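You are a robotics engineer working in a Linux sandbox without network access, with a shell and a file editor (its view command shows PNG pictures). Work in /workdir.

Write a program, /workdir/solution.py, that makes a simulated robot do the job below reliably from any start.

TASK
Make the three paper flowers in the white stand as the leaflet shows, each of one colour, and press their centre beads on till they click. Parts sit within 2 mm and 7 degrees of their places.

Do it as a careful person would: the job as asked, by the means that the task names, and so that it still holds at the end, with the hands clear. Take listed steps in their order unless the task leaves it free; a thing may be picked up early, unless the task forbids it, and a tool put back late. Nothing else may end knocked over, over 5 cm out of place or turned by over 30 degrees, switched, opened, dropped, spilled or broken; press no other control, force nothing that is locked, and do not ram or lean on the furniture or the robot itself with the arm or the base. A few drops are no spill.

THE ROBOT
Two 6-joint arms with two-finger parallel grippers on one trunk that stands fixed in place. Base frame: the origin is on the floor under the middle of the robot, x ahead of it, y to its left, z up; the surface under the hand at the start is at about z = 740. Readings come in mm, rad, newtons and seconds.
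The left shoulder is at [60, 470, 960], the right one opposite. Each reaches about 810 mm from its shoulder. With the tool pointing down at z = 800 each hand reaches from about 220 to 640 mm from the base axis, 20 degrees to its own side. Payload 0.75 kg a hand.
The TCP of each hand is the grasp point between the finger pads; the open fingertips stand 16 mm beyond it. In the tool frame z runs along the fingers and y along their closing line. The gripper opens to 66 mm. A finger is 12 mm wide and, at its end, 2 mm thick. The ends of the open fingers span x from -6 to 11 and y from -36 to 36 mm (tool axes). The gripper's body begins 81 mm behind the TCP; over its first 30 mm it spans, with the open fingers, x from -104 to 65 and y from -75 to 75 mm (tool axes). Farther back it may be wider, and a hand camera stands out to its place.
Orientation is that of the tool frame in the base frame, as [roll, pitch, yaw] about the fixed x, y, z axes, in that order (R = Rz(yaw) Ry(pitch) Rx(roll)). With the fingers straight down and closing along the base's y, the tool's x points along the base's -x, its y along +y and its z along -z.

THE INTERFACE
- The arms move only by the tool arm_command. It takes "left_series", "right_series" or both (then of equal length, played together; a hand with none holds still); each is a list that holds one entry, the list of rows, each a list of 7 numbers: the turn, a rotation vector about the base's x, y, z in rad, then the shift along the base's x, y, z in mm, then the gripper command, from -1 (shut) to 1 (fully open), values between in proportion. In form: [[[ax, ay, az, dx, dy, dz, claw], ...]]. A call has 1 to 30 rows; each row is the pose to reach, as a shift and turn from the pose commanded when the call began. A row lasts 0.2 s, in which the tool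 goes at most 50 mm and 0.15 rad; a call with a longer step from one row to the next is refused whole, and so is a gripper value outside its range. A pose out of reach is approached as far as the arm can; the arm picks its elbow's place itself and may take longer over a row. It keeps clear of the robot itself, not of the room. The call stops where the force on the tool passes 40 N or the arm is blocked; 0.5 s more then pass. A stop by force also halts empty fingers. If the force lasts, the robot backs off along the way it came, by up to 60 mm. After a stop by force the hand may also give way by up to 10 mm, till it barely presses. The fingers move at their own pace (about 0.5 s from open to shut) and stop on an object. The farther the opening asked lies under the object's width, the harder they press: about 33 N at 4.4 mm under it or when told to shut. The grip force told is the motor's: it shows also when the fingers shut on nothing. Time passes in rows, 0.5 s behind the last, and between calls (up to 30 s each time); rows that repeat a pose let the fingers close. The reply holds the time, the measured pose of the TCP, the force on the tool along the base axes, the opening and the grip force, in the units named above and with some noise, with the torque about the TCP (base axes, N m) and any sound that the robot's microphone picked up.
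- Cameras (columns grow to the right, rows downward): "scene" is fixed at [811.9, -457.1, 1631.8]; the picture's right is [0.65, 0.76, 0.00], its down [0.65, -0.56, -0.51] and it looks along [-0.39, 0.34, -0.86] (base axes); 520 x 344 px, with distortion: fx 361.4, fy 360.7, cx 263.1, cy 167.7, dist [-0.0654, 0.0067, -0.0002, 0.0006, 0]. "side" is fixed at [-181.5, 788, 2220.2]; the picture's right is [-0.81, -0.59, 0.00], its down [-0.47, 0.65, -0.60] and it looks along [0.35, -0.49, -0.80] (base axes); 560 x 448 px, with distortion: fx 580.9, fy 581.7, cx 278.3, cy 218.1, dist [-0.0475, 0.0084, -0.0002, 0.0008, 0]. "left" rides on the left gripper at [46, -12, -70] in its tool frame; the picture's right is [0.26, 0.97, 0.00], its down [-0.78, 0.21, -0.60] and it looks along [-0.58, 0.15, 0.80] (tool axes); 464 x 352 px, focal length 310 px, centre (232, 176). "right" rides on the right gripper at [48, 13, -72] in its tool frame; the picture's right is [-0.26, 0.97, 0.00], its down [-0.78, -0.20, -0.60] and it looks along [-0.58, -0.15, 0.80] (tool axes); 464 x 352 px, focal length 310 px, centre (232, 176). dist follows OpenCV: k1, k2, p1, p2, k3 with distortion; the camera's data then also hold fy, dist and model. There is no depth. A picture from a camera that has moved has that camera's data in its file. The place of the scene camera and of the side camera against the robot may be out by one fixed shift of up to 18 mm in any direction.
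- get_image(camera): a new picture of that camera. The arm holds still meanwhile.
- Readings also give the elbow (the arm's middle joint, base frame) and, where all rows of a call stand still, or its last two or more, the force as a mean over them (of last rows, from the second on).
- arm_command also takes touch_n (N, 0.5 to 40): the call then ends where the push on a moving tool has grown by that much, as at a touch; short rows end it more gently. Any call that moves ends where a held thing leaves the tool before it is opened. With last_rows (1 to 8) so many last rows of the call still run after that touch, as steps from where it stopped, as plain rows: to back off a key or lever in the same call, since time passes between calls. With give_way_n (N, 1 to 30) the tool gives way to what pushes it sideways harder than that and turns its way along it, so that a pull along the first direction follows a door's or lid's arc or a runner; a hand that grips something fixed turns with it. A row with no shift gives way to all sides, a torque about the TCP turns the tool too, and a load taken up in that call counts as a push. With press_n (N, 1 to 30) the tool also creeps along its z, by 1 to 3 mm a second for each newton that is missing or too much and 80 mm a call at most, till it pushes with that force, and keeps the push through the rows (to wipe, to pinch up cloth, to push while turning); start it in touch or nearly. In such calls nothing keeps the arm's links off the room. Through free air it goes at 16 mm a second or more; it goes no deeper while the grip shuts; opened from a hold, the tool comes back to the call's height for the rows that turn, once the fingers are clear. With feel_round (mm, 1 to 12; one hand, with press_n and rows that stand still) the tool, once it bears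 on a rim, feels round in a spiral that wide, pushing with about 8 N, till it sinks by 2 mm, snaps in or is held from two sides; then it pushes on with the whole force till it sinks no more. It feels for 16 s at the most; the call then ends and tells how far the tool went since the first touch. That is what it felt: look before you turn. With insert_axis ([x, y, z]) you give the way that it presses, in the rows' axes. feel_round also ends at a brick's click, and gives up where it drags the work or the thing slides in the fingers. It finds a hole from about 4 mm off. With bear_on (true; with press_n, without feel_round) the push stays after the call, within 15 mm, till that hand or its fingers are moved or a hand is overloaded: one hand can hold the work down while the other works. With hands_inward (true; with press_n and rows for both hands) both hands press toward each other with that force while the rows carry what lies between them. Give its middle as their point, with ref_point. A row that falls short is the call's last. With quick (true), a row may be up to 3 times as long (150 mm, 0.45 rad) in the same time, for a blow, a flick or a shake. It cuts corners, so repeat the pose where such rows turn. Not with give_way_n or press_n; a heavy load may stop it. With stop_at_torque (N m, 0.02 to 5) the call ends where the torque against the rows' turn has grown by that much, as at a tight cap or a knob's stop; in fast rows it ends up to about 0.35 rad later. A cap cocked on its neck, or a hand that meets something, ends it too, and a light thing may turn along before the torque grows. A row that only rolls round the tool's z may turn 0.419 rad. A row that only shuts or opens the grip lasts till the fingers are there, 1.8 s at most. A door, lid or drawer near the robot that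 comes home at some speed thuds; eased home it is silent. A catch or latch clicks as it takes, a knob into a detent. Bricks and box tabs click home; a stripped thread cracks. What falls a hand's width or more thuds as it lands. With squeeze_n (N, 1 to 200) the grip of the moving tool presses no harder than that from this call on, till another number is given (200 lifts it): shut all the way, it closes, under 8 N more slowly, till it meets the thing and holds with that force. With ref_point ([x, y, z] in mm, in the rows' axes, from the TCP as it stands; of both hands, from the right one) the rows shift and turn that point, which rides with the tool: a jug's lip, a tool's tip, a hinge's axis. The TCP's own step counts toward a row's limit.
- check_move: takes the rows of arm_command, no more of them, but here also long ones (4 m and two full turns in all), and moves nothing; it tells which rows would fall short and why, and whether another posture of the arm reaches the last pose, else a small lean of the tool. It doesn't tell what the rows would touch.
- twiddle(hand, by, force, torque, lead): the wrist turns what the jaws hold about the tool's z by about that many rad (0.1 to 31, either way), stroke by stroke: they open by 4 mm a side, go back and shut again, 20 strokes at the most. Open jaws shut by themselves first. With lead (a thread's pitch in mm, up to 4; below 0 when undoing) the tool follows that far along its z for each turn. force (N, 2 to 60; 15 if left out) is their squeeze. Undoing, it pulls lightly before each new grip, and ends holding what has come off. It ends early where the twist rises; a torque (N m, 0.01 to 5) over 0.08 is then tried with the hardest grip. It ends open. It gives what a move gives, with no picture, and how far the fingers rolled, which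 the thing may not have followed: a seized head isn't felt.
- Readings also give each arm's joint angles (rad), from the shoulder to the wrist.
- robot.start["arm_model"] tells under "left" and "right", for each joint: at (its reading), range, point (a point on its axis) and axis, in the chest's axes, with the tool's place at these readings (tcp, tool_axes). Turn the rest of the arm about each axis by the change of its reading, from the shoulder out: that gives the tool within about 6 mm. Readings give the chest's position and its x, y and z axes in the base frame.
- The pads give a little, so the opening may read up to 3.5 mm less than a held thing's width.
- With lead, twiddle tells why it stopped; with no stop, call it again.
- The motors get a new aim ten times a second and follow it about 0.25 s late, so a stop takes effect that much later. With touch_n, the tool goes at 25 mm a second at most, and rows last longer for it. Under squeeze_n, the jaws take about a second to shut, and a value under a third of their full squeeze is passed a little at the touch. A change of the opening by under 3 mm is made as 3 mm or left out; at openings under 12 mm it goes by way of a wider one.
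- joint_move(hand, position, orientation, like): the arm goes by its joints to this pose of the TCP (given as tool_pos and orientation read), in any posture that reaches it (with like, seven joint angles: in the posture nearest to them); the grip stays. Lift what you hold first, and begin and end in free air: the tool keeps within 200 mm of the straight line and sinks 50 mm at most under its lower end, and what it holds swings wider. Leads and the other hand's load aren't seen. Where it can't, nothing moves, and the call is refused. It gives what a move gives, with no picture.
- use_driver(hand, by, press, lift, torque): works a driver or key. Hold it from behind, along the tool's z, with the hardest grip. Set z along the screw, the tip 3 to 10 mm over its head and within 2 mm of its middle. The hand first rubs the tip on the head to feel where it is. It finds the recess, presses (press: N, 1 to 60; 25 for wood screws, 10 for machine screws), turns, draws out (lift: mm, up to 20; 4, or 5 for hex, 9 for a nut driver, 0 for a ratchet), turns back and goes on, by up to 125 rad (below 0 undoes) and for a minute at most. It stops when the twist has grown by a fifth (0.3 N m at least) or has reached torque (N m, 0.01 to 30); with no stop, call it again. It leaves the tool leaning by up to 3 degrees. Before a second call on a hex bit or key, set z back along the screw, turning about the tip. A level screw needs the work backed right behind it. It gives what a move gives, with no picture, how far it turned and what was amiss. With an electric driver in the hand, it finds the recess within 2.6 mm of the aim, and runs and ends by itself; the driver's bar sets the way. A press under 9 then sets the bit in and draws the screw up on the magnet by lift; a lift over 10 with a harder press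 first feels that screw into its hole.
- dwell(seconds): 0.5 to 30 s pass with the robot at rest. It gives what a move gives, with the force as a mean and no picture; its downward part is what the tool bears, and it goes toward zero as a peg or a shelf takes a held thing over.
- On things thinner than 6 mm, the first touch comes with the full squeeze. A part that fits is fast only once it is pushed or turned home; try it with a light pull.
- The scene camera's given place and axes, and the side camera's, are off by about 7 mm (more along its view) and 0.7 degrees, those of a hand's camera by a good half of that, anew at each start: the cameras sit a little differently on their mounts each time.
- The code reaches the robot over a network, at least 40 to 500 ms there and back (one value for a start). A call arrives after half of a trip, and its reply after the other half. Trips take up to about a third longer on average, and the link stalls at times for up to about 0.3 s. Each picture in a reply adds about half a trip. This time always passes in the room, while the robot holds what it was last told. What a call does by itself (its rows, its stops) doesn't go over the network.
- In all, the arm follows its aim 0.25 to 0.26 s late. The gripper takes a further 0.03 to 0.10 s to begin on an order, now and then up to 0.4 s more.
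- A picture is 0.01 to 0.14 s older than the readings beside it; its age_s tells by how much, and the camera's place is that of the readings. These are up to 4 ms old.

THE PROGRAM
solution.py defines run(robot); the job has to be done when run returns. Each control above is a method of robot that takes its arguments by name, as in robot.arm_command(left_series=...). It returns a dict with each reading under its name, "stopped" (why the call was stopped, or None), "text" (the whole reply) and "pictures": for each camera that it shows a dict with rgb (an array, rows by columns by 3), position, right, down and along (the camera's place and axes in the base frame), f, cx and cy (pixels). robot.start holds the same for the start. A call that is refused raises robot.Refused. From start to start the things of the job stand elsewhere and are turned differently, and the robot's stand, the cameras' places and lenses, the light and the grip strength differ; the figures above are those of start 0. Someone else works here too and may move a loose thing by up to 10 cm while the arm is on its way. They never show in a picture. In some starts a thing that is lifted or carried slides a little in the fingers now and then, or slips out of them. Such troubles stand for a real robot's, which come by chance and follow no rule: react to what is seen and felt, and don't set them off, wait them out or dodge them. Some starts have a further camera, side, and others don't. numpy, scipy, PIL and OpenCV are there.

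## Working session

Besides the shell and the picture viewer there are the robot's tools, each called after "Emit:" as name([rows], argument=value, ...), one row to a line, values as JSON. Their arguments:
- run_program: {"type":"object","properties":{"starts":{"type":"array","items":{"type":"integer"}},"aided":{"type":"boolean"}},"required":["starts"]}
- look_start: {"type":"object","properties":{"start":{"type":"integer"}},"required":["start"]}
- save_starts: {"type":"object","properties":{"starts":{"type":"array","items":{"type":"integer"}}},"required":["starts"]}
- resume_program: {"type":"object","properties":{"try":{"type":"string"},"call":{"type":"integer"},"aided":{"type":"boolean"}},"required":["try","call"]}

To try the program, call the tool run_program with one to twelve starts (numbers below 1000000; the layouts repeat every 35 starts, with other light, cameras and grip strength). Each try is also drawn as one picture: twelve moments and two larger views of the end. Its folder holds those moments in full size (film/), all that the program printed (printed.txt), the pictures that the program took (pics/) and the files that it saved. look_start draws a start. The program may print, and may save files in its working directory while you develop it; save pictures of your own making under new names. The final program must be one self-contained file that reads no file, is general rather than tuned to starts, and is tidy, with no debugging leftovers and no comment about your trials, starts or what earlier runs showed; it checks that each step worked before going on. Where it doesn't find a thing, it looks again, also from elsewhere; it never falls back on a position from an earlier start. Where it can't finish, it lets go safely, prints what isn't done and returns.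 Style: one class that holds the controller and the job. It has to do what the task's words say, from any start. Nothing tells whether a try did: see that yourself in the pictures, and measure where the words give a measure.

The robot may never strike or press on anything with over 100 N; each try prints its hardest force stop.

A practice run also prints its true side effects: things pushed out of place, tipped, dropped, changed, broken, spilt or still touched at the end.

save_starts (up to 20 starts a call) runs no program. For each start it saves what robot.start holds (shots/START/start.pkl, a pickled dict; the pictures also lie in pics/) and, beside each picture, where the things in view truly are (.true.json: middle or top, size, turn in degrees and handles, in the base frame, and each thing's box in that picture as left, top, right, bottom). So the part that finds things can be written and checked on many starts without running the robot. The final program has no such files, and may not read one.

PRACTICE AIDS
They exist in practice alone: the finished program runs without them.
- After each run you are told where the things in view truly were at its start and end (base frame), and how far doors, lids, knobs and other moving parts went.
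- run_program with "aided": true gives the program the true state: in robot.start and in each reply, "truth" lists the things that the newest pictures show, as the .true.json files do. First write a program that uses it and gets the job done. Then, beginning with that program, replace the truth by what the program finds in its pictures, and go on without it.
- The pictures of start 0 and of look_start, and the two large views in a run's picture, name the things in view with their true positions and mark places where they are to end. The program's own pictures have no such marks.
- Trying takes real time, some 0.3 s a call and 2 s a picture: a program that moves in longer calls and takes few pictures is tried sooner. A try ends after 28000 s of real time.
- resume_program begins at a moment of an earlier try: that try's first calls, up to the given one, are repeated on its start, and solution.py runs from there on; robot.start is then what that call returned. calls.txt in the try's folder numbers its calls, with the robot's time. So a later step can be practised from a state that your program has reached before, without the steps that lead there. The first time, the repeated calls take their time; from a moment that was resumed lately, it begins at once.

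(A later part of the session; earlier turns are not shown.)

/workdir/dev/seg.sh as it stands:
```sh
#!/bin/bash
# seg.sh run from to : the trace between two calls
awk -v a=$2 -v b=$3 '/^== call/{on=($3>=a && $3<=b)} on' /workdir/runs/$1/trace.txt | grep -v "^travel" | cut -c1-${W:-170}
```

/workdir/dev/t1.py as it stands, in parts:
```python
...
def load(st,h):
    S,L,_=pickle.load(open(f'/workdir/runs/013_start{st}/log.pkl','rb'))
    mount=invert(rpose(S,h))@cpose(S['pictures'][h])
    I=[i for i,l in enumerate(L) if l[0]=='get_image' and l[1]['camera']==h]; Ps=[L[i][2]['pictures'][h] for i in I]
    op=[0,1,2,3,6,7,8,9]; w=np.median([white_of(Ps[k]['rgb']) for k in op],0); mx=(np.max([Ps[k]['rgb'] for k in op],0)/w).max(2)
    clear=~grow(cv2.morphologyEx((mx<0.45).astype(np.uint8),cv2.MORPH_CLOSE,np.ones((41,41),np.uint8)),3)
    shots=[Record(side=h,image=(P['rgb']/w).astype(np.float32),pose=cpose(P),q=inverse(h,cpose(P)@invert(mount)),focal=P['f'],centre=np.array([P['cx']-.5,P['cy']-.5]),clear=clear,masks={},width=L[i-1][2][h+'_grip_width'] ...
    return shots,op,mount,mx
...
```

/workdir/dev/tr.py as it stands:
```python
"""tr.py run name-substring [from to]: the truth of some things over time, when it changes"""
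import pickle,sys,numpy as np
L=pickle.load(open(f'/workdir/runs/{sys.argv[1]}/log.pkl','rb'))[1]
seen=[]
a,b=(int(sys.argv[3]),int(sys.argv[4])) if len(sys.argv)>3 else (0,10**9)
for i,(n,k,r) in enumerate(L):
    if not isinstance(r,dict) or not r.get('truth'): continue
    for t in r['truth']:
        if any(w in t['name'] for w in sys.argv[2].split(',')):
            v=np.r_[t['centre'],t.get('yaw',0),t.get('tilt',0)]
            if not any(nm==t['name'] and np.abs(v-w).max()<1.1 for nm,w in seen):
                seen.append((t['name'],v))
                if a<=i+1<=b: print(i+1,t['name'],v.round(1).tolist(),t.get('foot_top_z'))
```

```bash
cd /workdir; W=150 dev/seg.sh 036_start184 622 670; python3 dev/tr.py 036_start184 petal 600 680
```

```text
== call 623 t 1246 small purple
   pic 137 call 624 left close_views
pin score 1.0
lean purple [-2.3 -0.6  0. ]
petals small purple spin 1.4 plain 0.77 True
== call 624 t 1246 small yellow
plan small left cost 2.4 take 0.4 grasp 24 direct
   pic 138 call 627 left pick
check small [402.1, 251.2, 748.0] tilt 0.0 az 0 yaw 16.0 -> [401.6, 251.5, 748.0] tilt 0.0 az 0 yaw 15.5 0.028
shut small left 28.6 miss [ 0.  -0.4  0.2] [408.0, 253.3, 766.7] tilt 30.0 az -164 yaw -164.5
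   pic 139 call 633 left pick
load small moved [0.6 0.1 0. ] turn [ 0. -0.  0.] miss 0.069 shown 0.86 28.6
== call 633 t 1266 small yellow
   pic 140 call 636 left peek
load small moved [0.1 0.1 0. ] turn [ 0.  -0.  -0.1] miss 0.044 shown 0.85 28.6
pin score 1.0
sight [0.2 0.4 0. ]
depth 4.2
  lowered 7 [ 0.1 -0.2 -1.1]
  lowered 4 [ 0.   0.1 -0.8]
   pic 141 call 643 left over_pin
through 198 0.89 [-0.6 -0.   0. ]
  lowered 2 [-1.  -0.6  0.3]
  lowered 0 [-0.5 -0.8  0.6]
  lowered -2 [-0.1 -1.2 -0. ]
  lowered -4.5 [-0.4  0.8 -1.8]
   pic 142 call 651 left went_in
load hidden
   pic 143 call 652 left check_threaded
pin score 0.94
== call 655 t 1312 small yellow
   pic 144 call 656 left close_views
pin score 0.77
lean yellow [-0.8  0.3  0. ]
petals small yellow spin -29.1 plain 0.28 False
   pic 145 call 658 left views_of
pin score 0.04
lean yellow None
   pic 146 call 662 left views_of
pin score 0.05
lean yellow None
   pic 147 call 664 left views_of
   pic 148 call 666 left views_of
   pic 149 call 668 left views_of
  [669] heard: thud
   pic 150 call 670 left views_of
rim [7.1 0.2] 6.1
rim [9.7 2.2] 8.5
rim [12.   0.5] 1.8
rim [28.8 15.2] 11.8
stand [431.3, -21.7, 787.0] tilt 0.0 az 0 yaw 175.6 True
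Trouble: the small cup isn't in its place.
== call 670 t 1337 middle yellow
   pic 151 call 672 left views_of
pin score 1.0
lean yellow [-1.6 -0.2  0. ]
petals middle yellow spin -0.1 plain 0.89 False
   pic 152 call 674 left views_of
pin score 1.0
lean yellow [-0.6  0.2  0. ]
petals middle yellow spin 4.0 plain 0.51 False
   pic 153 call 676 left views_of
   pic 154 call 678 left views_of
   pic 155 call 680 left views_of
   pic 156 call 682 left views_of
rim [26.5  1.8] 4.9
rim [28.5 10.7] 12.3
stand [430.7, -21.5, 787.0] tilt 0.0 az 0 yaw 175.6 True
Trouble: the middle cup isn't in its place.
621 large petal cup [496.0, -30.0, 861.0, 117.0, 1.0] [854.0, 869.0]
621 middle petal cup [497.0, -31.0, 864.0, -153.0, 2.0] [857.0, 871.0]
622 large petal cup [497.0, -28.0, 861.0, 117.0, 0.0] [855.0, 868.0]
631 small petal cup [402.0, 250.0, 755.0, -44.0, 6.0] [747.0, 763.0]
632 small petal cup [400.0, 250.0, 789.0, -44.0, 5.0] [781.0, 797.0]
634 small petal cup [382.0, -24.0, 908.0, 55.0, 6.0] [900.0, 916.0]
637 small petal cup [430.0, -24.0, 909.0, 55.0, 6.0] [901.0, 917.0]
638 small petal cup [430.0, -24.0, 904.0, 55.0, 6.0] [896.0, 912.0]
639 small petal cup [430.0, -24.0, 907.0, 55.0, 6.0] [899.0, 915.0]
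642 small petal cup [430.0, -23.0, 902.0, 55.0, 6.0] [894.0, 910.0]
645 small petal cup [428.0, -23.0, 900.0, 56.0, 6.0] [892.0, 908.0]
649 small petal cup [429.0, -24.0, 896.0, 55.0, 6.0] [888.0, 905.0]
650 small petal cup [429.0, -22.0, 892.0, 55.0, 6.0] [884.0, 901.0]
653 large petal cup [429.0, -23.0, 881.0, 177.0, 1.0] [874.0, 888.0]
653 middle petal cup [429.0, -23.0, 884.0, -93.0, 1.0] [877.0, 890.0]
653 small petal cup [429.0, -22.0, 886.0, 56.0, 1.0] [880.0, 892.0]
654 large petal cup [429.0, -22.0, 886.0, 177.0, 1.0] [879.0, 893.0]
654 middle petal cup [429.0, -22.0, 889.0, -93.0, 1.0] [882.0, 896.0]
654 small petal cup [429.0, -22.0, 891.0, 56.0, 1.0] [885.0, 898.0]
655 large petal cup [427.0, -21.0, 904.0, 177.0, 1.0] [897.0, 911.0]
655 middle petal cup [427.0, -21.0, 907.0, -94.0, 1.0] [900.0, 914.0]
655 small petal cup [428.0, -21.0, 909.0, 56.0, 1.0] [903.0, 916.0]
657 large petal cup [430.0, -11.0, 916.0, 166.0, 4.0] [907.0, 925.0]
657 middle petal cup [430.0, -11.0, 919.0, -104.0, 4.0] [911.0, 928.0]
657 small petal cup [430.0, -11.0, 922.0, 46.0, 4.0] [914.0, 929.0]
659 large petal cup [425.0, -14.0, 954.0, 28.0, 54.0] [920.0, 989.0]
659 middle petal cup [423.0, -12.0, 956.0, 89.0, 54.0] [929.0, 984.0]
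659 small petal cup [418.0, -6.0, 953.0, -107.0, 42.0] [936.0, 969.0]
660 large petal cup [413.0, -19.0, 918.0, -118.0, 13.0] [904.0, 933.0]
660 middle petal cup [413.0, -19.0, 921.0, -29.0, 13.0] [908.0, 934.0]
660 small petal cup [420.0, -19.0, 927.0, 119.0, 27.0] [912.0, 942.0]
661 large petal cup [413.0, -18.0, 915.0, -118.0, 13.0] [900.0, 930.0]
661 middle petal cup [412.0, -18.0, 918.0, -29.0, 13.0] [905.0, 931.0]
661 small petal cup [419.0, -18.0, 924.0, 119.0, 27.0] [909.0, 938.0]
663 large petal cup [472.0, 14.0, 1008.0, -148.0, 6.0] [998.0, 1018.0]
663 middle petal cup [472.0, 14.0, 1011.0, -58.0, 6.0] [1002.0, 1021.0]
663 small petal cup [478.0, 11.0, 1016.0, 90.0, 18.0] [1004.0, 1028.0]
665 large petal cup [368.0, -6.0, 969.0, -115.0, 30.0] [945.0, 993.0]
665 middle petal cup [367.0, -6.0, 971.0, -32.0, 30.0] [951.0, 991.0]
665 small petal cup [365.0, -7.0, 973.0, 119.0, 29.0] [958.0, 988.0]
667 large petal cup [360.0, 7.0, 1014.0, -148.0, 2.0] [1007.0, 1022.0]
667 middle petal cup [360.0, 7.0, 1017.0, -58.0, 2.0] [1010.0, 1024.0]
667 small petal cup [359.0, 7.0, 1020.0, 94.0, 2.0] [1013.0, 1026.0]
669 large petal cup [431.0, 43.0, 748.0, 35.0, 15.0] [732.0, 764.0]
669 middle petal cup [441.0, 59.0, 751.0, 92.0, 19.0] [736.0, 766.0]
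669 small petal cup [405.0, 56.0, 749.0, -45.0, 166.0] [738.0, 760.0]
```

```bash
cd /workdir; cat dev/z7.py; python3 dev/z7.py "036_start184:143 036_start184:144 036_start184:145 036_start188:139 036_start188:140 036_start188:141" 3 1.2; cat dev/lg.py; python3 dev/lg.py 036_start184 left 648 657;  python3 dev/lg.py 036_start188 left 594 603
```

```text
exec(open('/workdir/dev/off.py').read())
out=[];lab=[]
for a in sys.argv[1].split():
    st,i=a.rsplit(':',1); s=shots_of(st)[int(i)]
    im=bgr(s)
    if len(sys.argv)>4 and s.held: outline(im,s,SHAPES[s.held[0]],s.tool@s.held[2])
    out.append(im); lab.append(a[-9:])
mont(out,"view/a.png",int(sys.argv[2]),float(sys.argv[3]),lab)
"""lg.py run side from to: the calls"""
exec(open('/workdir/dev/off.py').read())
run,side,a,b=sys.argv[1],sys.argv[2],int(sys.argv[3]),int(sys.argv[4])
L=pickle.load(open(f'/workdir/runs/{run}/log.pkl','rb'))[1]
for i in range(a-1,b):
    n,k,r=L[i]
    if n=='get_image': print(i+1,'pic'); continue
    rows=k.get(side+'_series',[[None]])[0]
    print(i+1,n[:3],len(rows),None if rows[-1] is None else (np.round(rows[-1][3:6],1),round((rows[-1][6]+1)*33,1)),k.get('squeeze_n'),'pos',r[side+'_tool_pos'],'open',r[side+'_grip_width'],'gf',r[side+'_grasp_force'],'F',r[side+'_ft_force'])
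648 arm 2 (array([-4.5, -0.7, -4.9]), 0.0) None pos [425.1, -18.6, 908.4] open 28.6 gf 7.1 F [3.0, -3.5, 2.4]
649 arm 2 (array([ 6.4, -0.3, -3.1]), 0.0) None pos [425.6, -19.0, 905.8] open 28.6 gf 6.9 F [-4.8, 4.5, -0.3]
650 arm 2 (array([-6.6, -0. ,  1.4]), 0.0) None pos [425.3, -17.0, 901.6] open 28.6 gf 6.6 F [5.1, -3.9, -0.1]
651 pic
652 pic
653 arm 3 (array([0., 0., 0.]), 36.0) 5 pos [425.5, -16.9, 901.4] open 37.1 gf 4.5 F [4.0, -4.5, -0.2]
654 arm 4 (array([ 0.8,  2. , 11.7]), 36.0) None pos [425.1, -17.1, 906.5] open 37.1 gf 5.3 F [4.5, -5.6, -1.7]
655 arm 5 (array([ 0.5, -0.7, 22.5]), 36.0) None pos [424.0, -16.0, 925.0] open 37.1 gf 5.5 F [1.5, -1.5, -1.9]
656 pic
657 arm 4 (array([ 4.6, 11.4, -7.5]), 66.0) None pos [428.1, -6.5, 937.3] open 37.3 gf 0.1 F [-2.2, 3.5, 0.1]
594 arm 2 (array([-2.7,  1.3, -1.2]), 0.0) None pos [476.8, -2.2, 889.1] open 29.0 gf 6.2 F [6.1, -4.7, 0.6]
595 arm 2 (array([ 1.6, -1.9, -3.2]), 0.0) None pos [477.3, -2.5, 889.3] open 29.0 gf 5.7 F [-1.6, 0.8, 0.8]
596 arm 2 (array([-2. ,  2.2, -5.4]), 0.0) None pos [476.5, -1.7, 883.4] open 29.0 gf 5.8 F [4.6, -3.7, 0.3]
597 pic
598 pic
599 arm 3 (array([0., 0., 0.]), 36.0) 5 pos [475.1, -1.2, 883.0] open 37.0 gf 2.5 F [-1.5, 1.2, 0.4]
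600 arm 4 (array([-1.9, -0.2, 16.4]), 36.0) None pos [474.7, -1.3, 891.0] open 37.0 gf 3.2 F [7.5, -6.6, -0.5]
601 arm 4 (array([ 2.5, -0.6, 23.6]), 36.0) None pos [473.8, -1.3, 908.4] open 37.0 gf 3.5 F [0.1, 0.4, -4.2]
602 pic
603 arm 4 (array([ -1.2,   8.9, -15.9]), 66.0) None pos [477.2, 6.5, 903.9] open 37.1 gf 0.0 F [5.0, -4.0, -0.4]
```

View /workdir/view/a.png

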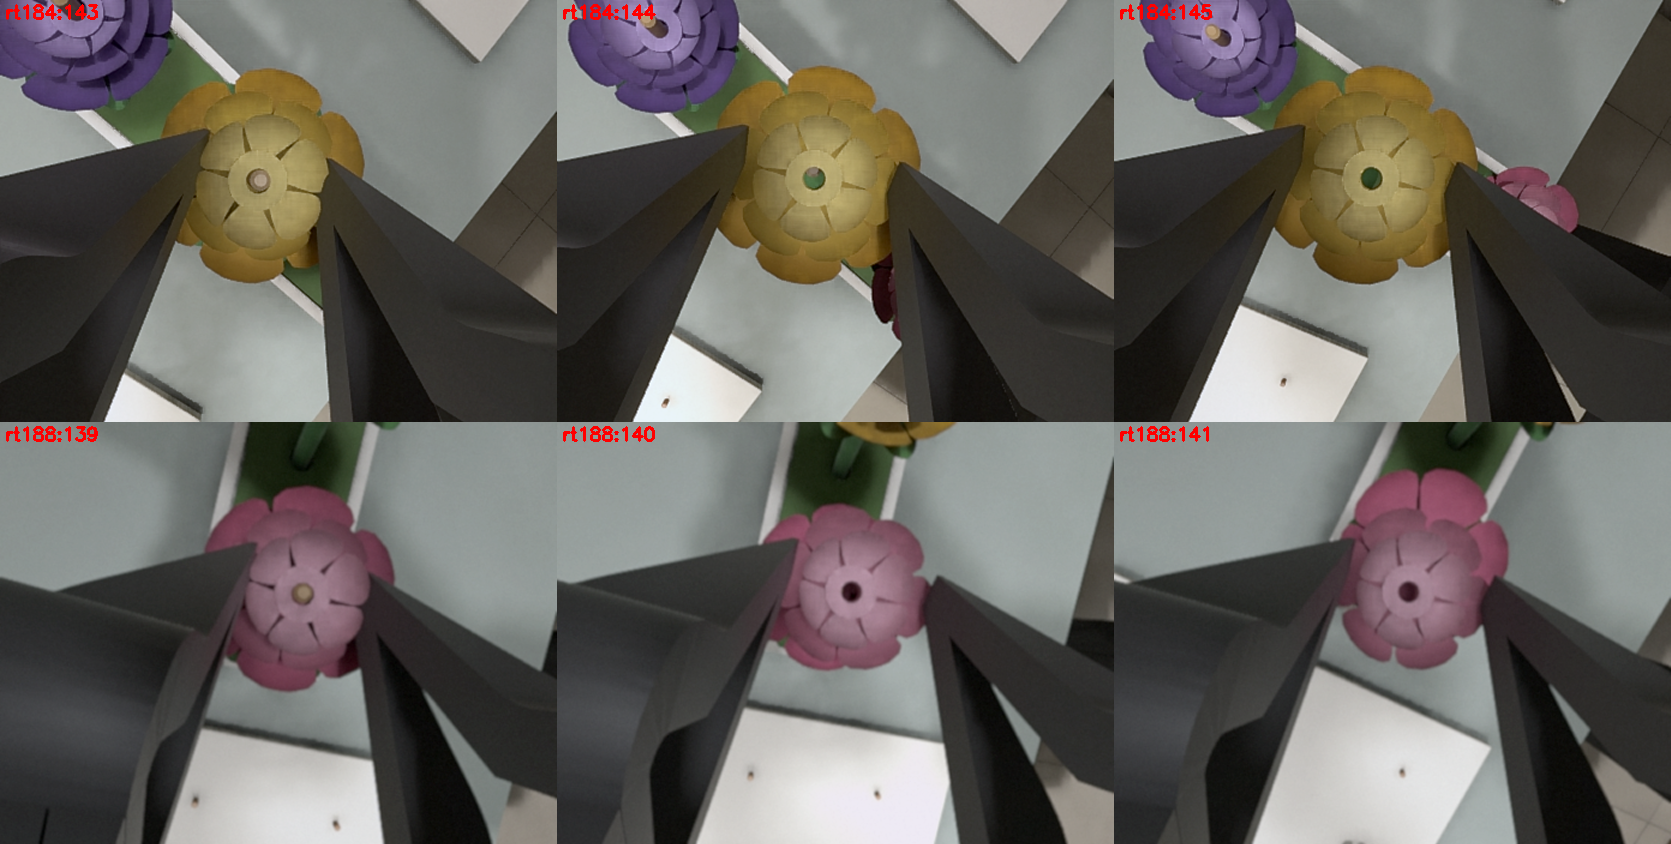

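```bash
cd /workdir; cat > dev/x6.py <<'EOF'
import sys,glob,re,pickle,numpy as np
rows=[]
for d in sorted(glob.glob('/workdir/runs/03[36]_start*')):
    L=pickle.load(open(d+'/log.pkl','rb'))[1]; T=open(d+'/trace.txt').read().split('\n'); kind=None
    for i,l in enumerate(T):
        if l.startswith('== call'): kind=l.split()[5]; col=l.split()[6]
        if l.startswith('depth'): depth=float(l.split()[1])
        if l.startswith('  lowered'): last=l
        m=re.match(r'   pic \d+ call (\d+) (\w+) check_threaded',l)
        if m and kind in('small','middle','large'):
            c,side=int(m[1]),m[2]; n,k,r=L[c]
            if n!='arm_command' or not isinstance(r,dict) or k.get('squeeze_n')!=5: continue
            asked=(k[side+'_series'][0][-1][6]+1)*33
            h=float(last.split()[1])+float(last.strip(' ]').split()[-1].strip('['))
            rows.append((kind,d[-7:],c+1,col,depth,round(h,1),round(h+depth,1),round(r[side+'_grip_width']-asked,1),r[side+'_grasp_force'],L[c+1][2][side+'_grasp_force'] if isinstance(L[c+1][2],dict) else None))
for kind in ('large','middle','small'):
    R=[r for r in rows if r[0]==kind]; print(kind,len(R),'depth',np.percentile([r[4] for r in R],[0,25,50,75,100]),'tips over limit',np.percentile([r[6] for r in R],[0,10,25,50,75,100]),'dopen',np.percentile([r[7] for r in R],[0,10,50,90,100]),'gf',np.percentile([r[8] for r in R],[50,90,100]))
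    for r in R:
        if abs(r[7])>0.6 or r[8]>1.2: print('  ',r)
print(sorted((r[6],r[1],r[2]) for r in rows if r[0]=='small')[:15])
EOF
python3 dev/x6.py
```

```text
large 36 depth [14.2 14.2 14.2 14.2 14.2] tips over limit [-5.7  -2.35 -0.8   0.    0.65  2.  ] dopen [-0.4 -0.3  0.   0.1  0.1] gf [0.  0.1 0.2]
middle 36 depth [3.7 7.8 8.2 8.2 8.2] tips over limit [-3.3   -1.75  -0.825  0.55   1.2    1.8  ] dopen [-0.9  -0.35  0.    0.3   0.4 ] gf [0.1 0.1 0.2]
   ('middle', 'tart187', 618, 'yellow', 8.1, -9.2, -1.1, -0.9, 0.1, 0.1)
small 35 depth [2.9  4.15 4.7  4.7  4.7 ] tips over limit [-3.9  -2.46 -1.6  -0.2   0.85  2.8 ] dopen [-0.6 -0.6  0.   0.5  1.1] gf [0.1 0.2 4.5]
   ('small', 'tart184', 653, 'yellow', 4.2, -6.3, -2.1, 1.1, 4.5, 5.3)
   ('small', 'tart188', 599, 'pink', 3.8, -6.3, -2.5, 1.0, 2.5, 3.2)
[(-3.9, 'tart184', 621), (-2.9, 'tart187', 740), (-2.7, 'tart186', 547), (-2.5, 'tart188', 599), (-2.4, 'tart189', 704), (-2.4, 'tart191', 651), (-2.1, 'tart184', 653), (-1.8, 'tart183', 686), (-1.6, 'tart181', 796), (-1.6, 'tart182', 593), (-1.1, 'tart183', 647), (-1.1, 'tart187', 662), (-1.0, 'tart181', 761), (-0.9, 'tart185', 596), (-0.6, 'tart185', 661)]
```

```bash
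cd /workdir; W=140 dev/seg.sh 036_start189 1005 1135 | grep -v "^rim\|^pin score" | head -120; python3 dev/tr.py 036_start189 "small petal,stand" 1000 1135
```

```text
== call 1011 t 1978 bead yellow
plan bead left cost 0.9 take 0.2 grasp 0 direct
   pic 203 call 1015 left pick
check bead [387.5, -7.0, 740.0] tilt 0.0 az 0 yaw -0.1 -> [387.6, -5.8, 740.0] tilt 0.0 az 0 yaw -0.1 0.021
shut bead left 13.9 miss [ 0.  -0.1 -0.4] [378.2, -5.8, 762.4] tilt 30.0 az -0 yaw -0.1
   pic 204 call 1022 left pick
load bead moved [  0.3  -3.5 -10.2] turn [-9.4 13.3  0.7] miss 0.111 shown 0.88 13.9
== call 1022 t 2005 bead yellow
   pic 205 call 1024 left peek
load bead moved [-0.1  0.1  0. ] turn [-0.  0. -0.] miss 0.026 shown 0.88 13.9
sight [ 1.4 -0.1  0. ]
depth 6.0
  lowered 7 [ 0.3 -0.2  2.2]
  lowered 4 [0.2 0.1 1. ]
  lowered 2 [ 0.1  0.  -1.2]
  lowered 0 [ 0.2 -0.2  0.9]
  lowered -2 [-0.1  0.6  0.1]
  lowered -4.5 [0.1 0.5 0. ]
   pic 206 call 1035 left went_in
load bead moved [0.  0.1 0. ] turn [-0.  0.  0.] miss 0.030 shown 0.88 13.9
== call 1040 t 2036 bead yellow
   pic 207 call 1041 left close_views
bead yellow [-4.8  1.3  0. ] miss 0.14 False
bloom yellow [ 2.6 -1.   1.8] spin -3.4 miss 0.04
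   pic 208 call 1043 left straddle
straddle left [458.9, 78.7, 920.1] tilt 0.0 az 0 yaw -15.0 [-3.6 -0.6  0. ] miss 0.23 7.5
touch [ 1.2 -0.9  5.1] 6.8
press 0 False [0. 0. 0.] 7.1 [-7.6, 6.2, 3.4]
press 3 False [ 0.2  0.1 -0.4] 6.8 [-4.4, 4.1, 6.1]
press 6 False [-0.9 -1.6 -1. ] 7.1 [-5.5, 4.8, 8.7]
press 9 False [-1.9 -1.1 -7.2] 7.1 [4.3, -5.5, 12.3]
press 12 False [-1.1 -1.  -7.6] 7.4 [0.7, -1.9, 15.4]
press 15 False [-2.6 -1.2 -7.9] 7.4 [-3.8, 2.4, 18.3]
press 18 False [-1.4 -2.6 -7.9] 7.8 [1.1, -3.5, 20.1]
press 21 False [-1.2 -2.7 -8.2] 8.1 [3.1, -5.9, 24.7]
  [1060] stopped in row 8 (left hand): the held thing left the tool; the commanded pose is now the measured one
Trouble: the left arm stopped (stopped in row 8 (left hand): the held thing left the tool; the commanded pose is now the measured one).
== call 1061 t 2065 bead yellow
   pic 209 call 1062 left close_views
bead yellow [-11.5   2.3   0. ] miss 0.22 False
bloom yellow [10.4  1.1  1.2] spin -0.3 miss 0.08
   pic 210 call 1065 left views_of
bead yellow [-8.4  2.3  0. ] miss 0.21 False
bloom yellow [8.3 1.1 2.1] spin 0.3 miss 0.09
   pic 211 call 1067 left views_of
bead yellow [-6.7  2.8  0. ] miss 0.18 False
bloom yellow [6.9 0.2 2.6] spin 0.2 miss 0.05
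   pic 212 call 1069 left views_of
   pic 213 call 1072 left views_of
   pic 214 call 1074 left views_of
   pic 215 call 1077 left views_of
stand [467.5, 75.9, 787.0] tilt 0.0 az 0 yaw 156.1 True
Trouble: the bead isn't in its place.
== call 1077 t 2096 small yellow
   pic 216 call 1079 left views_of
lean yellow [0.7 3.8 0. ]
petals small yellow spin 9.0 plain 0.46 True
   pic 217 call 1081 left twist
twist small left [460.2, 78.0, 904.7] tilt 20.0 az 15 yaw 15.1 [ 1.   0.6 -0.2] 30.4
Trouble: the small cup lay askew.
== call 1092 t 2127 small yellow
   pic 218 call 1093 left close_views
lean yellow None
   pic 219 call 1095 left views_of
lean yellow None
   pic 220 call 1097 left views_of
lean yellow None
   pic 221 call 1099 left views_of
   pic 222 call 1102 left views_of
   pic 223 call 1104 left views_of
   pic 224 call 1107 left views_of
stand [468.0, 75.5, 787.0] tilt 0.0 az 0 yaw 156.2 True
Trouble: the small cup isn't in its place.
== call 1107 t 2156 middle yellow
   pic 225 call 1109 left views_of
lean yellow None
   pic 226 call 1111 left views_of
lean yellow None
   pic 227 call 1113 left views_of
   pic 228 call 1116 left views_of
   pic 229 call 1118 left views_of
   pic 230 call 1121 left views_of
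stand [467.5, 75.4, 787.0] tilt 0.0 az 0 yaw 156.0 True
Trouble: the middle cup isn't in its place.
== call 1121 t 2188 large yellow
   pic 231 call 1123 left views_of
lean yellow [-0.6 -1.1  0. ]
petals large yellow spin -0.2 plain 0.21 True
   pic 232 call 1125 left views_of
lean yellow None
   pic 233 call 1127 left views_of
   pic 234 call 1129 left views_of
   pic 235 call 1131 left views_of
   pic 236 call 1134 left views_of
stand [467.5, 75.7, 787.0] tilt 0.0 az 0 yaw 156.1 True
Trouble: the large cup isn't in its place.
== call 1134 t 2211 collar yellow
   pic 237 call 1136 left views_of
lean yellow [-1.8 -0.8  0. ]
petals collar green spin -16.5 plain 0.28 False
   pic 238 call 1139 left views_of
lean yellow None
   pic 239 call 1141 left views_of
   pic 240 call 1144 left views_of
   pic 241 call 1146 left views_of
   pic 242 call 1149 left views_of
stand [467.4, 75.8, 787.0] tilt 0.0 az 0 yaw 156.1 True
Trouble: the collar isn't in its place.
1050 small petal cup [465.0, 77.0, 885.0, 158.0, 0.0] [879.0, 891.0]
1051 small petal cup [467.0, 75.0, 885.0, 159.0, 1.0] [878.0, 891.0]
1052 small petal cup [470.0, 73.0, 885.0, 159.0, 3.0] [877.0, 892.0]
1054 small petal cup [470.0, 71.0, 884.0, 159.0, 4.0] [877.0, 892.0]
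1055 small petal cup [472.0, 73.0, 887.0, 162.0, 26.0] [874.0, 901.0]
1057 small petal cup [471.0, 73.0, 888.0, 162.0, 28.0] [873.0, 902.0]
1060 small petal cup [471.0, 78.0, 887.0, 165.0, 20.0] [875.0, 899.0]
1061 small petal cup [465.0, 81.0, 887.0, 166.0, 20.0] [875.0, 899.0]
1086 small petal cup [464.0, 78.0, 886.0, 166.0, 16.0] [876.0, 897.0]
1087 small petal cup [465.0, 78.0, 887.0, 160.0, 20.0] [874.0, 899.0]
1088 small petal cup [465.0, 78.0, 887.0, 151.0, 20.0] [875.0, 900.0]
1089 small petal cup [464.0, 78.0, 886.0, 149.0, 16.0] [876.0, 897.0]
```

```bash
cd /workdir; python3 dev/z7.py "036_start189:203 036_start189:204 036_start189:205 036_start189:206 036_start189:207 036_start189:208 036_start189:209 036_start189:210 036_start189:216" 3 1.2 o; python3 dev/lg.py 036_start189 left 1016 1060 | cut -c1-150; grep -h "^load bead" runs/03[36]*/trace.txt | awk -F'[][]' '{split($2,a," "); if (a[3]<-2.5||a[3]>2.5) print}' | head -30
```

```text
1016 arm 3 (array([0., 0., 0.]), 30.0) 5 pos [374.9, -12.7, 800.6] open 30.4 gf 0.0 F [0.3, -1.9, 1.4]
1017 arm 4 (array([  0.5,  -0.6, -29.6]), 30.0) None pos [374.9, -12.4, 773.8] open 30.4 gf 0.1 F [0.1, 1.4, 1.4]
1018 arm 4 (array([  1.3,   2. , -15.3]), 30.0) None pos [374.4, -11.9, 756.3] open 30.4 gf 0.0 F [-0.2, 0.0, 2.0]
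1019 arm 2 (array([ 3.5, -4.7,  6.7]), 30.0) None pos [375.1, -13.6, 759.3] open 30.4 gf 0.1 F [-3.4, 6.8, 1.2]
1020 arm 2 (array([0., 0., 0.]), 0.0) 15 pos [375.3, -14.9, 760.1] open 13.9 gf 14.9 F [-1.2, 2.0, 1.4]
1021 arm 7 (array([-0.7, -3.1, 49.7]), 0.0) None pos [375.0, -14.0, 794.0] open 13.9 gf 15.3 F [0.7, -0.9, -3.6]
1022 pic
1023 arm 8 (array([ 48.4,  65.6, 117.1]), 0.0) None pos [425.2, 41.8, 928.9] open 13.9 gf 15.3 F [2.3, -1.8, 1.6]
1024 pic
1025 arm 5 (array([24.2, 22.4,  3. ]), 0.0) None pos [448.9, 65.1, 929.1] open 13.9 gf 15.0 F [1.6, -2.5, 0.9]
1026 arm 15 (array([-1. , -2. , -4.4]), 0.0) None pos [449.3, 65.1, 928.0] open 13.9 gf 15.1 F [0.6, -0.8, 1.1]
1027 arm 15 (array([ 0.1, -4.6,  4.9]), 0.0) None pos [449.7, 63.0, 930.3] open 13.9 gf 15.1 F [-2.8, 5.6, -0.1]
1028 arm 2 (array([1.1, 6.2, 8.6]), 0.0) None pos [448.8, 65.1, 929.4] open 13.9 gf 15.3 F [4.1, -7.4, -1.0]
1029 arm 15 (array([ 0.2, -4.9, -5.9]), 0.0) None pos [449.5, 64.3, 930.7] open 13.9 gf 15.1 F [-2.5, 6.4, 0.6]
1030 arm 2 (array([-1.8,  3.9, -5.9]), 0.0) None pos [449.2, 64.7, 926.4] open 13.9 gf 15.2 F [1.6, -4.3, 0.7]
1031 arm 2 (array([ 2. , -3.9, -3.6]), 0.0) None pos [449.2, 64.5, 922.2] open 13.9 gf 14.9 F [-3.4, 6.5, -0.5]
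1032 arm 2 (array([-0.5,  0.7,  1.8]), 0.0) None pos [449.2, 64.3, 922.3] open 13.9 gf 15.5 F [-0.9, 1.1, 0.6]
1033 arm 2 (array([-1.9,  2.8, -4.4]), 0.0) None pos [448.9, 65.0, 919.5] open 13.9 gf 15.1 F [3.0, -3.9, 1.5]
1034 arm 2 (array([ 2.2, -3.5, -4.2]), 0.0) None pos [449.1, 64.9, 916.9] open 13.9 gf 15.4 F [-2.6, 4.7, 1.3]
1035 pic
1036 arm 2 (array([0., 0., 0.]), 0.0) 4 pos [448.8, 64.8, 915.8] open 14.3 gf 4.8 F [-4.2, 5.6, 0.0]
1037 arm 3 (array([0., 0., 0.]), 19.5) 5 pos [449.9, 63.4, 916.7] open 19.2 gf 0.1 F [-1.8, 3.0, 1.0]
1038 arm 4 (array([-1.3,  3.1, 17. ]), 19.5) None pos [448.8, 64.1, 921.6] open 19.2 gf 0.1 F [2.9, -4.3, -1.5]
1039 arm 2 (array([ 1. , -3.4,  5. ]), 19.5) None pos [449.3, 64.0, 925.6] open 19.2 gf 0.0 F [-1.9, 2.2, -0.9]
1040 arm 3 (array([0., 0., 0.]), 45.0) 5 pos [449.5, 63.8, 928.8] open 45.3 gf 0.0 F [-1.8, 3.6, -2.2]
1041 pic
1042 arm 9 (array([11. , 14.3, -2.4]), 45.0) None pos [459.7, 76.9, 935.7] open 45.3 gf 0.1 F [-8.4, 7.1, -2.5]
1043 pic
1044 arm 2 (array([0., 0., 0.]), 7.5) 200 pos [459.3, 76.1, 935.2] open 6.8 gf 0.1 F [-8.3, 8.0, -2.1]
1045 arm 3 (array([-8.5, -1.5, -3. ]), 7.5) None pos [456.0, 76.9, 921.3] open 6.8 gf 0.1 F [8.5, -7.3, 0.5]
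1046 arm 2 (array([ 0.1, -0.9, -2.4]), 7.5) None pos [455.9, 75.6, 921.5] open 6.8 gf 0.0 F [5.8, -5.7, 0.7]
1047 arm 2 (array([-0.5,  0.4, -3.9]), 7.5) None pos [456.3, 74.9, 919.5] open 6.8 gf 0.1 F [8.1, -7.4, 2.3]
1048 arm 2 (array([-0.1,  0.2, -0.5]), 7.5) None pos [455.5, 75.6, 919.4] open 6.8 gf 0.1 F [7.5, -8.2, 2.1]
1049 arm 2 (array([ 1.6,  1.9, -2.3]), 7.5) None pos [455.7, 75.4, 919.1] open 6.8 gf 0.2 F [6.2, -8.5, 3.7]
1050 arm 2 (array([-0.1,  0.1, -1.3]), 7.5) None pos [454.8, 76.2, 919.0] open 6.8 gf 0.2 F [7.5, -7.2, 3.8]
1051 arm 5 (array([-0.6, -0.2, -9. ]), 7.5) None pos [455.9, 74.9, 918.4] open 6.8 gf 0.5 F [5.3, -5.2, 7.4]
1052 arm 4 (array([ 8.5, -1.7,  0.5]), 7.5) None pos [459.6, 71.6, 918.6] open 7.1 gf 0.8 F [-7.6, 6.2, 3.4]
1053 arm 2 (array([-1.4,  0.4, -5.9]), 7.5) None pos [459.8, 71.7, 918.2] open 6.8 gf 1.1 F [-4.4, 4.1, 6.1]
1054 arm 2 (array([-1.5,  0.3, -5.3]), 7.5) None pos [458.8, 70.2, 917.5] open 7.1 gf 1.1 F [-5.5, 4.8, 8.7]
1055 arm 2 (array([-0.5,  1.9, -5.5]), 7.5) None pos [458.1, 70.6, 911.3] open 7.1 gf 1.4 F [4.3, -5.5, 12.3]
1056 arm 2 (array([ 0.1,  1.4, -7.8]), 7.5) None pos [458.7, 70.7, 911.0] open 7.4 gf 1.8 F [0.7, -1.9, 15.4]
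1057 arm 2 (array([-0.8,  1.2, -4.9]), 7.5) None pos [457.4, 70.6, 910.6] open 7.4 gf 2.4 F [-3.8, 2.4, 18.3]
1058 arm 2 (array([ 0.8,  1.6, -4.8]), 7.5) None pos [458.7, 69.3, 910.6] open 7.8 gf 3.2 F [1.1, -3.5, 20.1]
1059 arm 2 (array([-0.1,  2.9, -4.8]), 7.5) None pos [458.8, 69.3, 910.3] open 8.1 gf 3.7 F [3.1, -5.9, 24.7]
1060 arm 8 (array([ 3.4, -9.7, 38.9]), 7.5) None pos [461.2, 73.0, 912.8] open 6.8 gf 0.0 F [-0.5, 1.6, 0.3]
load bead moved [  3.6  -2.  -11.2] turn [  8.2 -17.3   0.4] miss 0.174 shown 0.89 14.2
load bead moved [2.9 0.6 8. ] turn [19.1 -2.3  0.1] miss 0.013 shown 0.82 14.2
load bead moved [-5.8 -5.5 -3.1] turn [ -1.3  -0.1 -18.2] miss 0.379 shown 0.82 14.1
load bead moved [ 1.2 -0.9 -6.1] turn [ 1.7 -1.2 -2.2] miss 0.736 shown 0.90 14.0
load bead moved [-3.   6.8  8.4] turn [ -7.  -17.8  23.9] miss 0.063 shown 0.69 14.0
load bead moved [0.9 3.8 3.5] turn [ 6.  -0.1 -4.2] miss 0.007 shown 0.88 13.9
load bead moved [-0.6  0.   2.7] turn [ 1.5  5.4 -0.5] miss 0.006 shown 0.89 14.0
load bead moved [-0.1  0.7  5.2] turn [ 2.6  1.1 -0. ] miss 0.016 shown 0.78 14.0
load bead moved [  0.3  -3.5 -10.2] turn [-9.4 13.3  0.7] miss 0.111 shown 0.88 13.9
```

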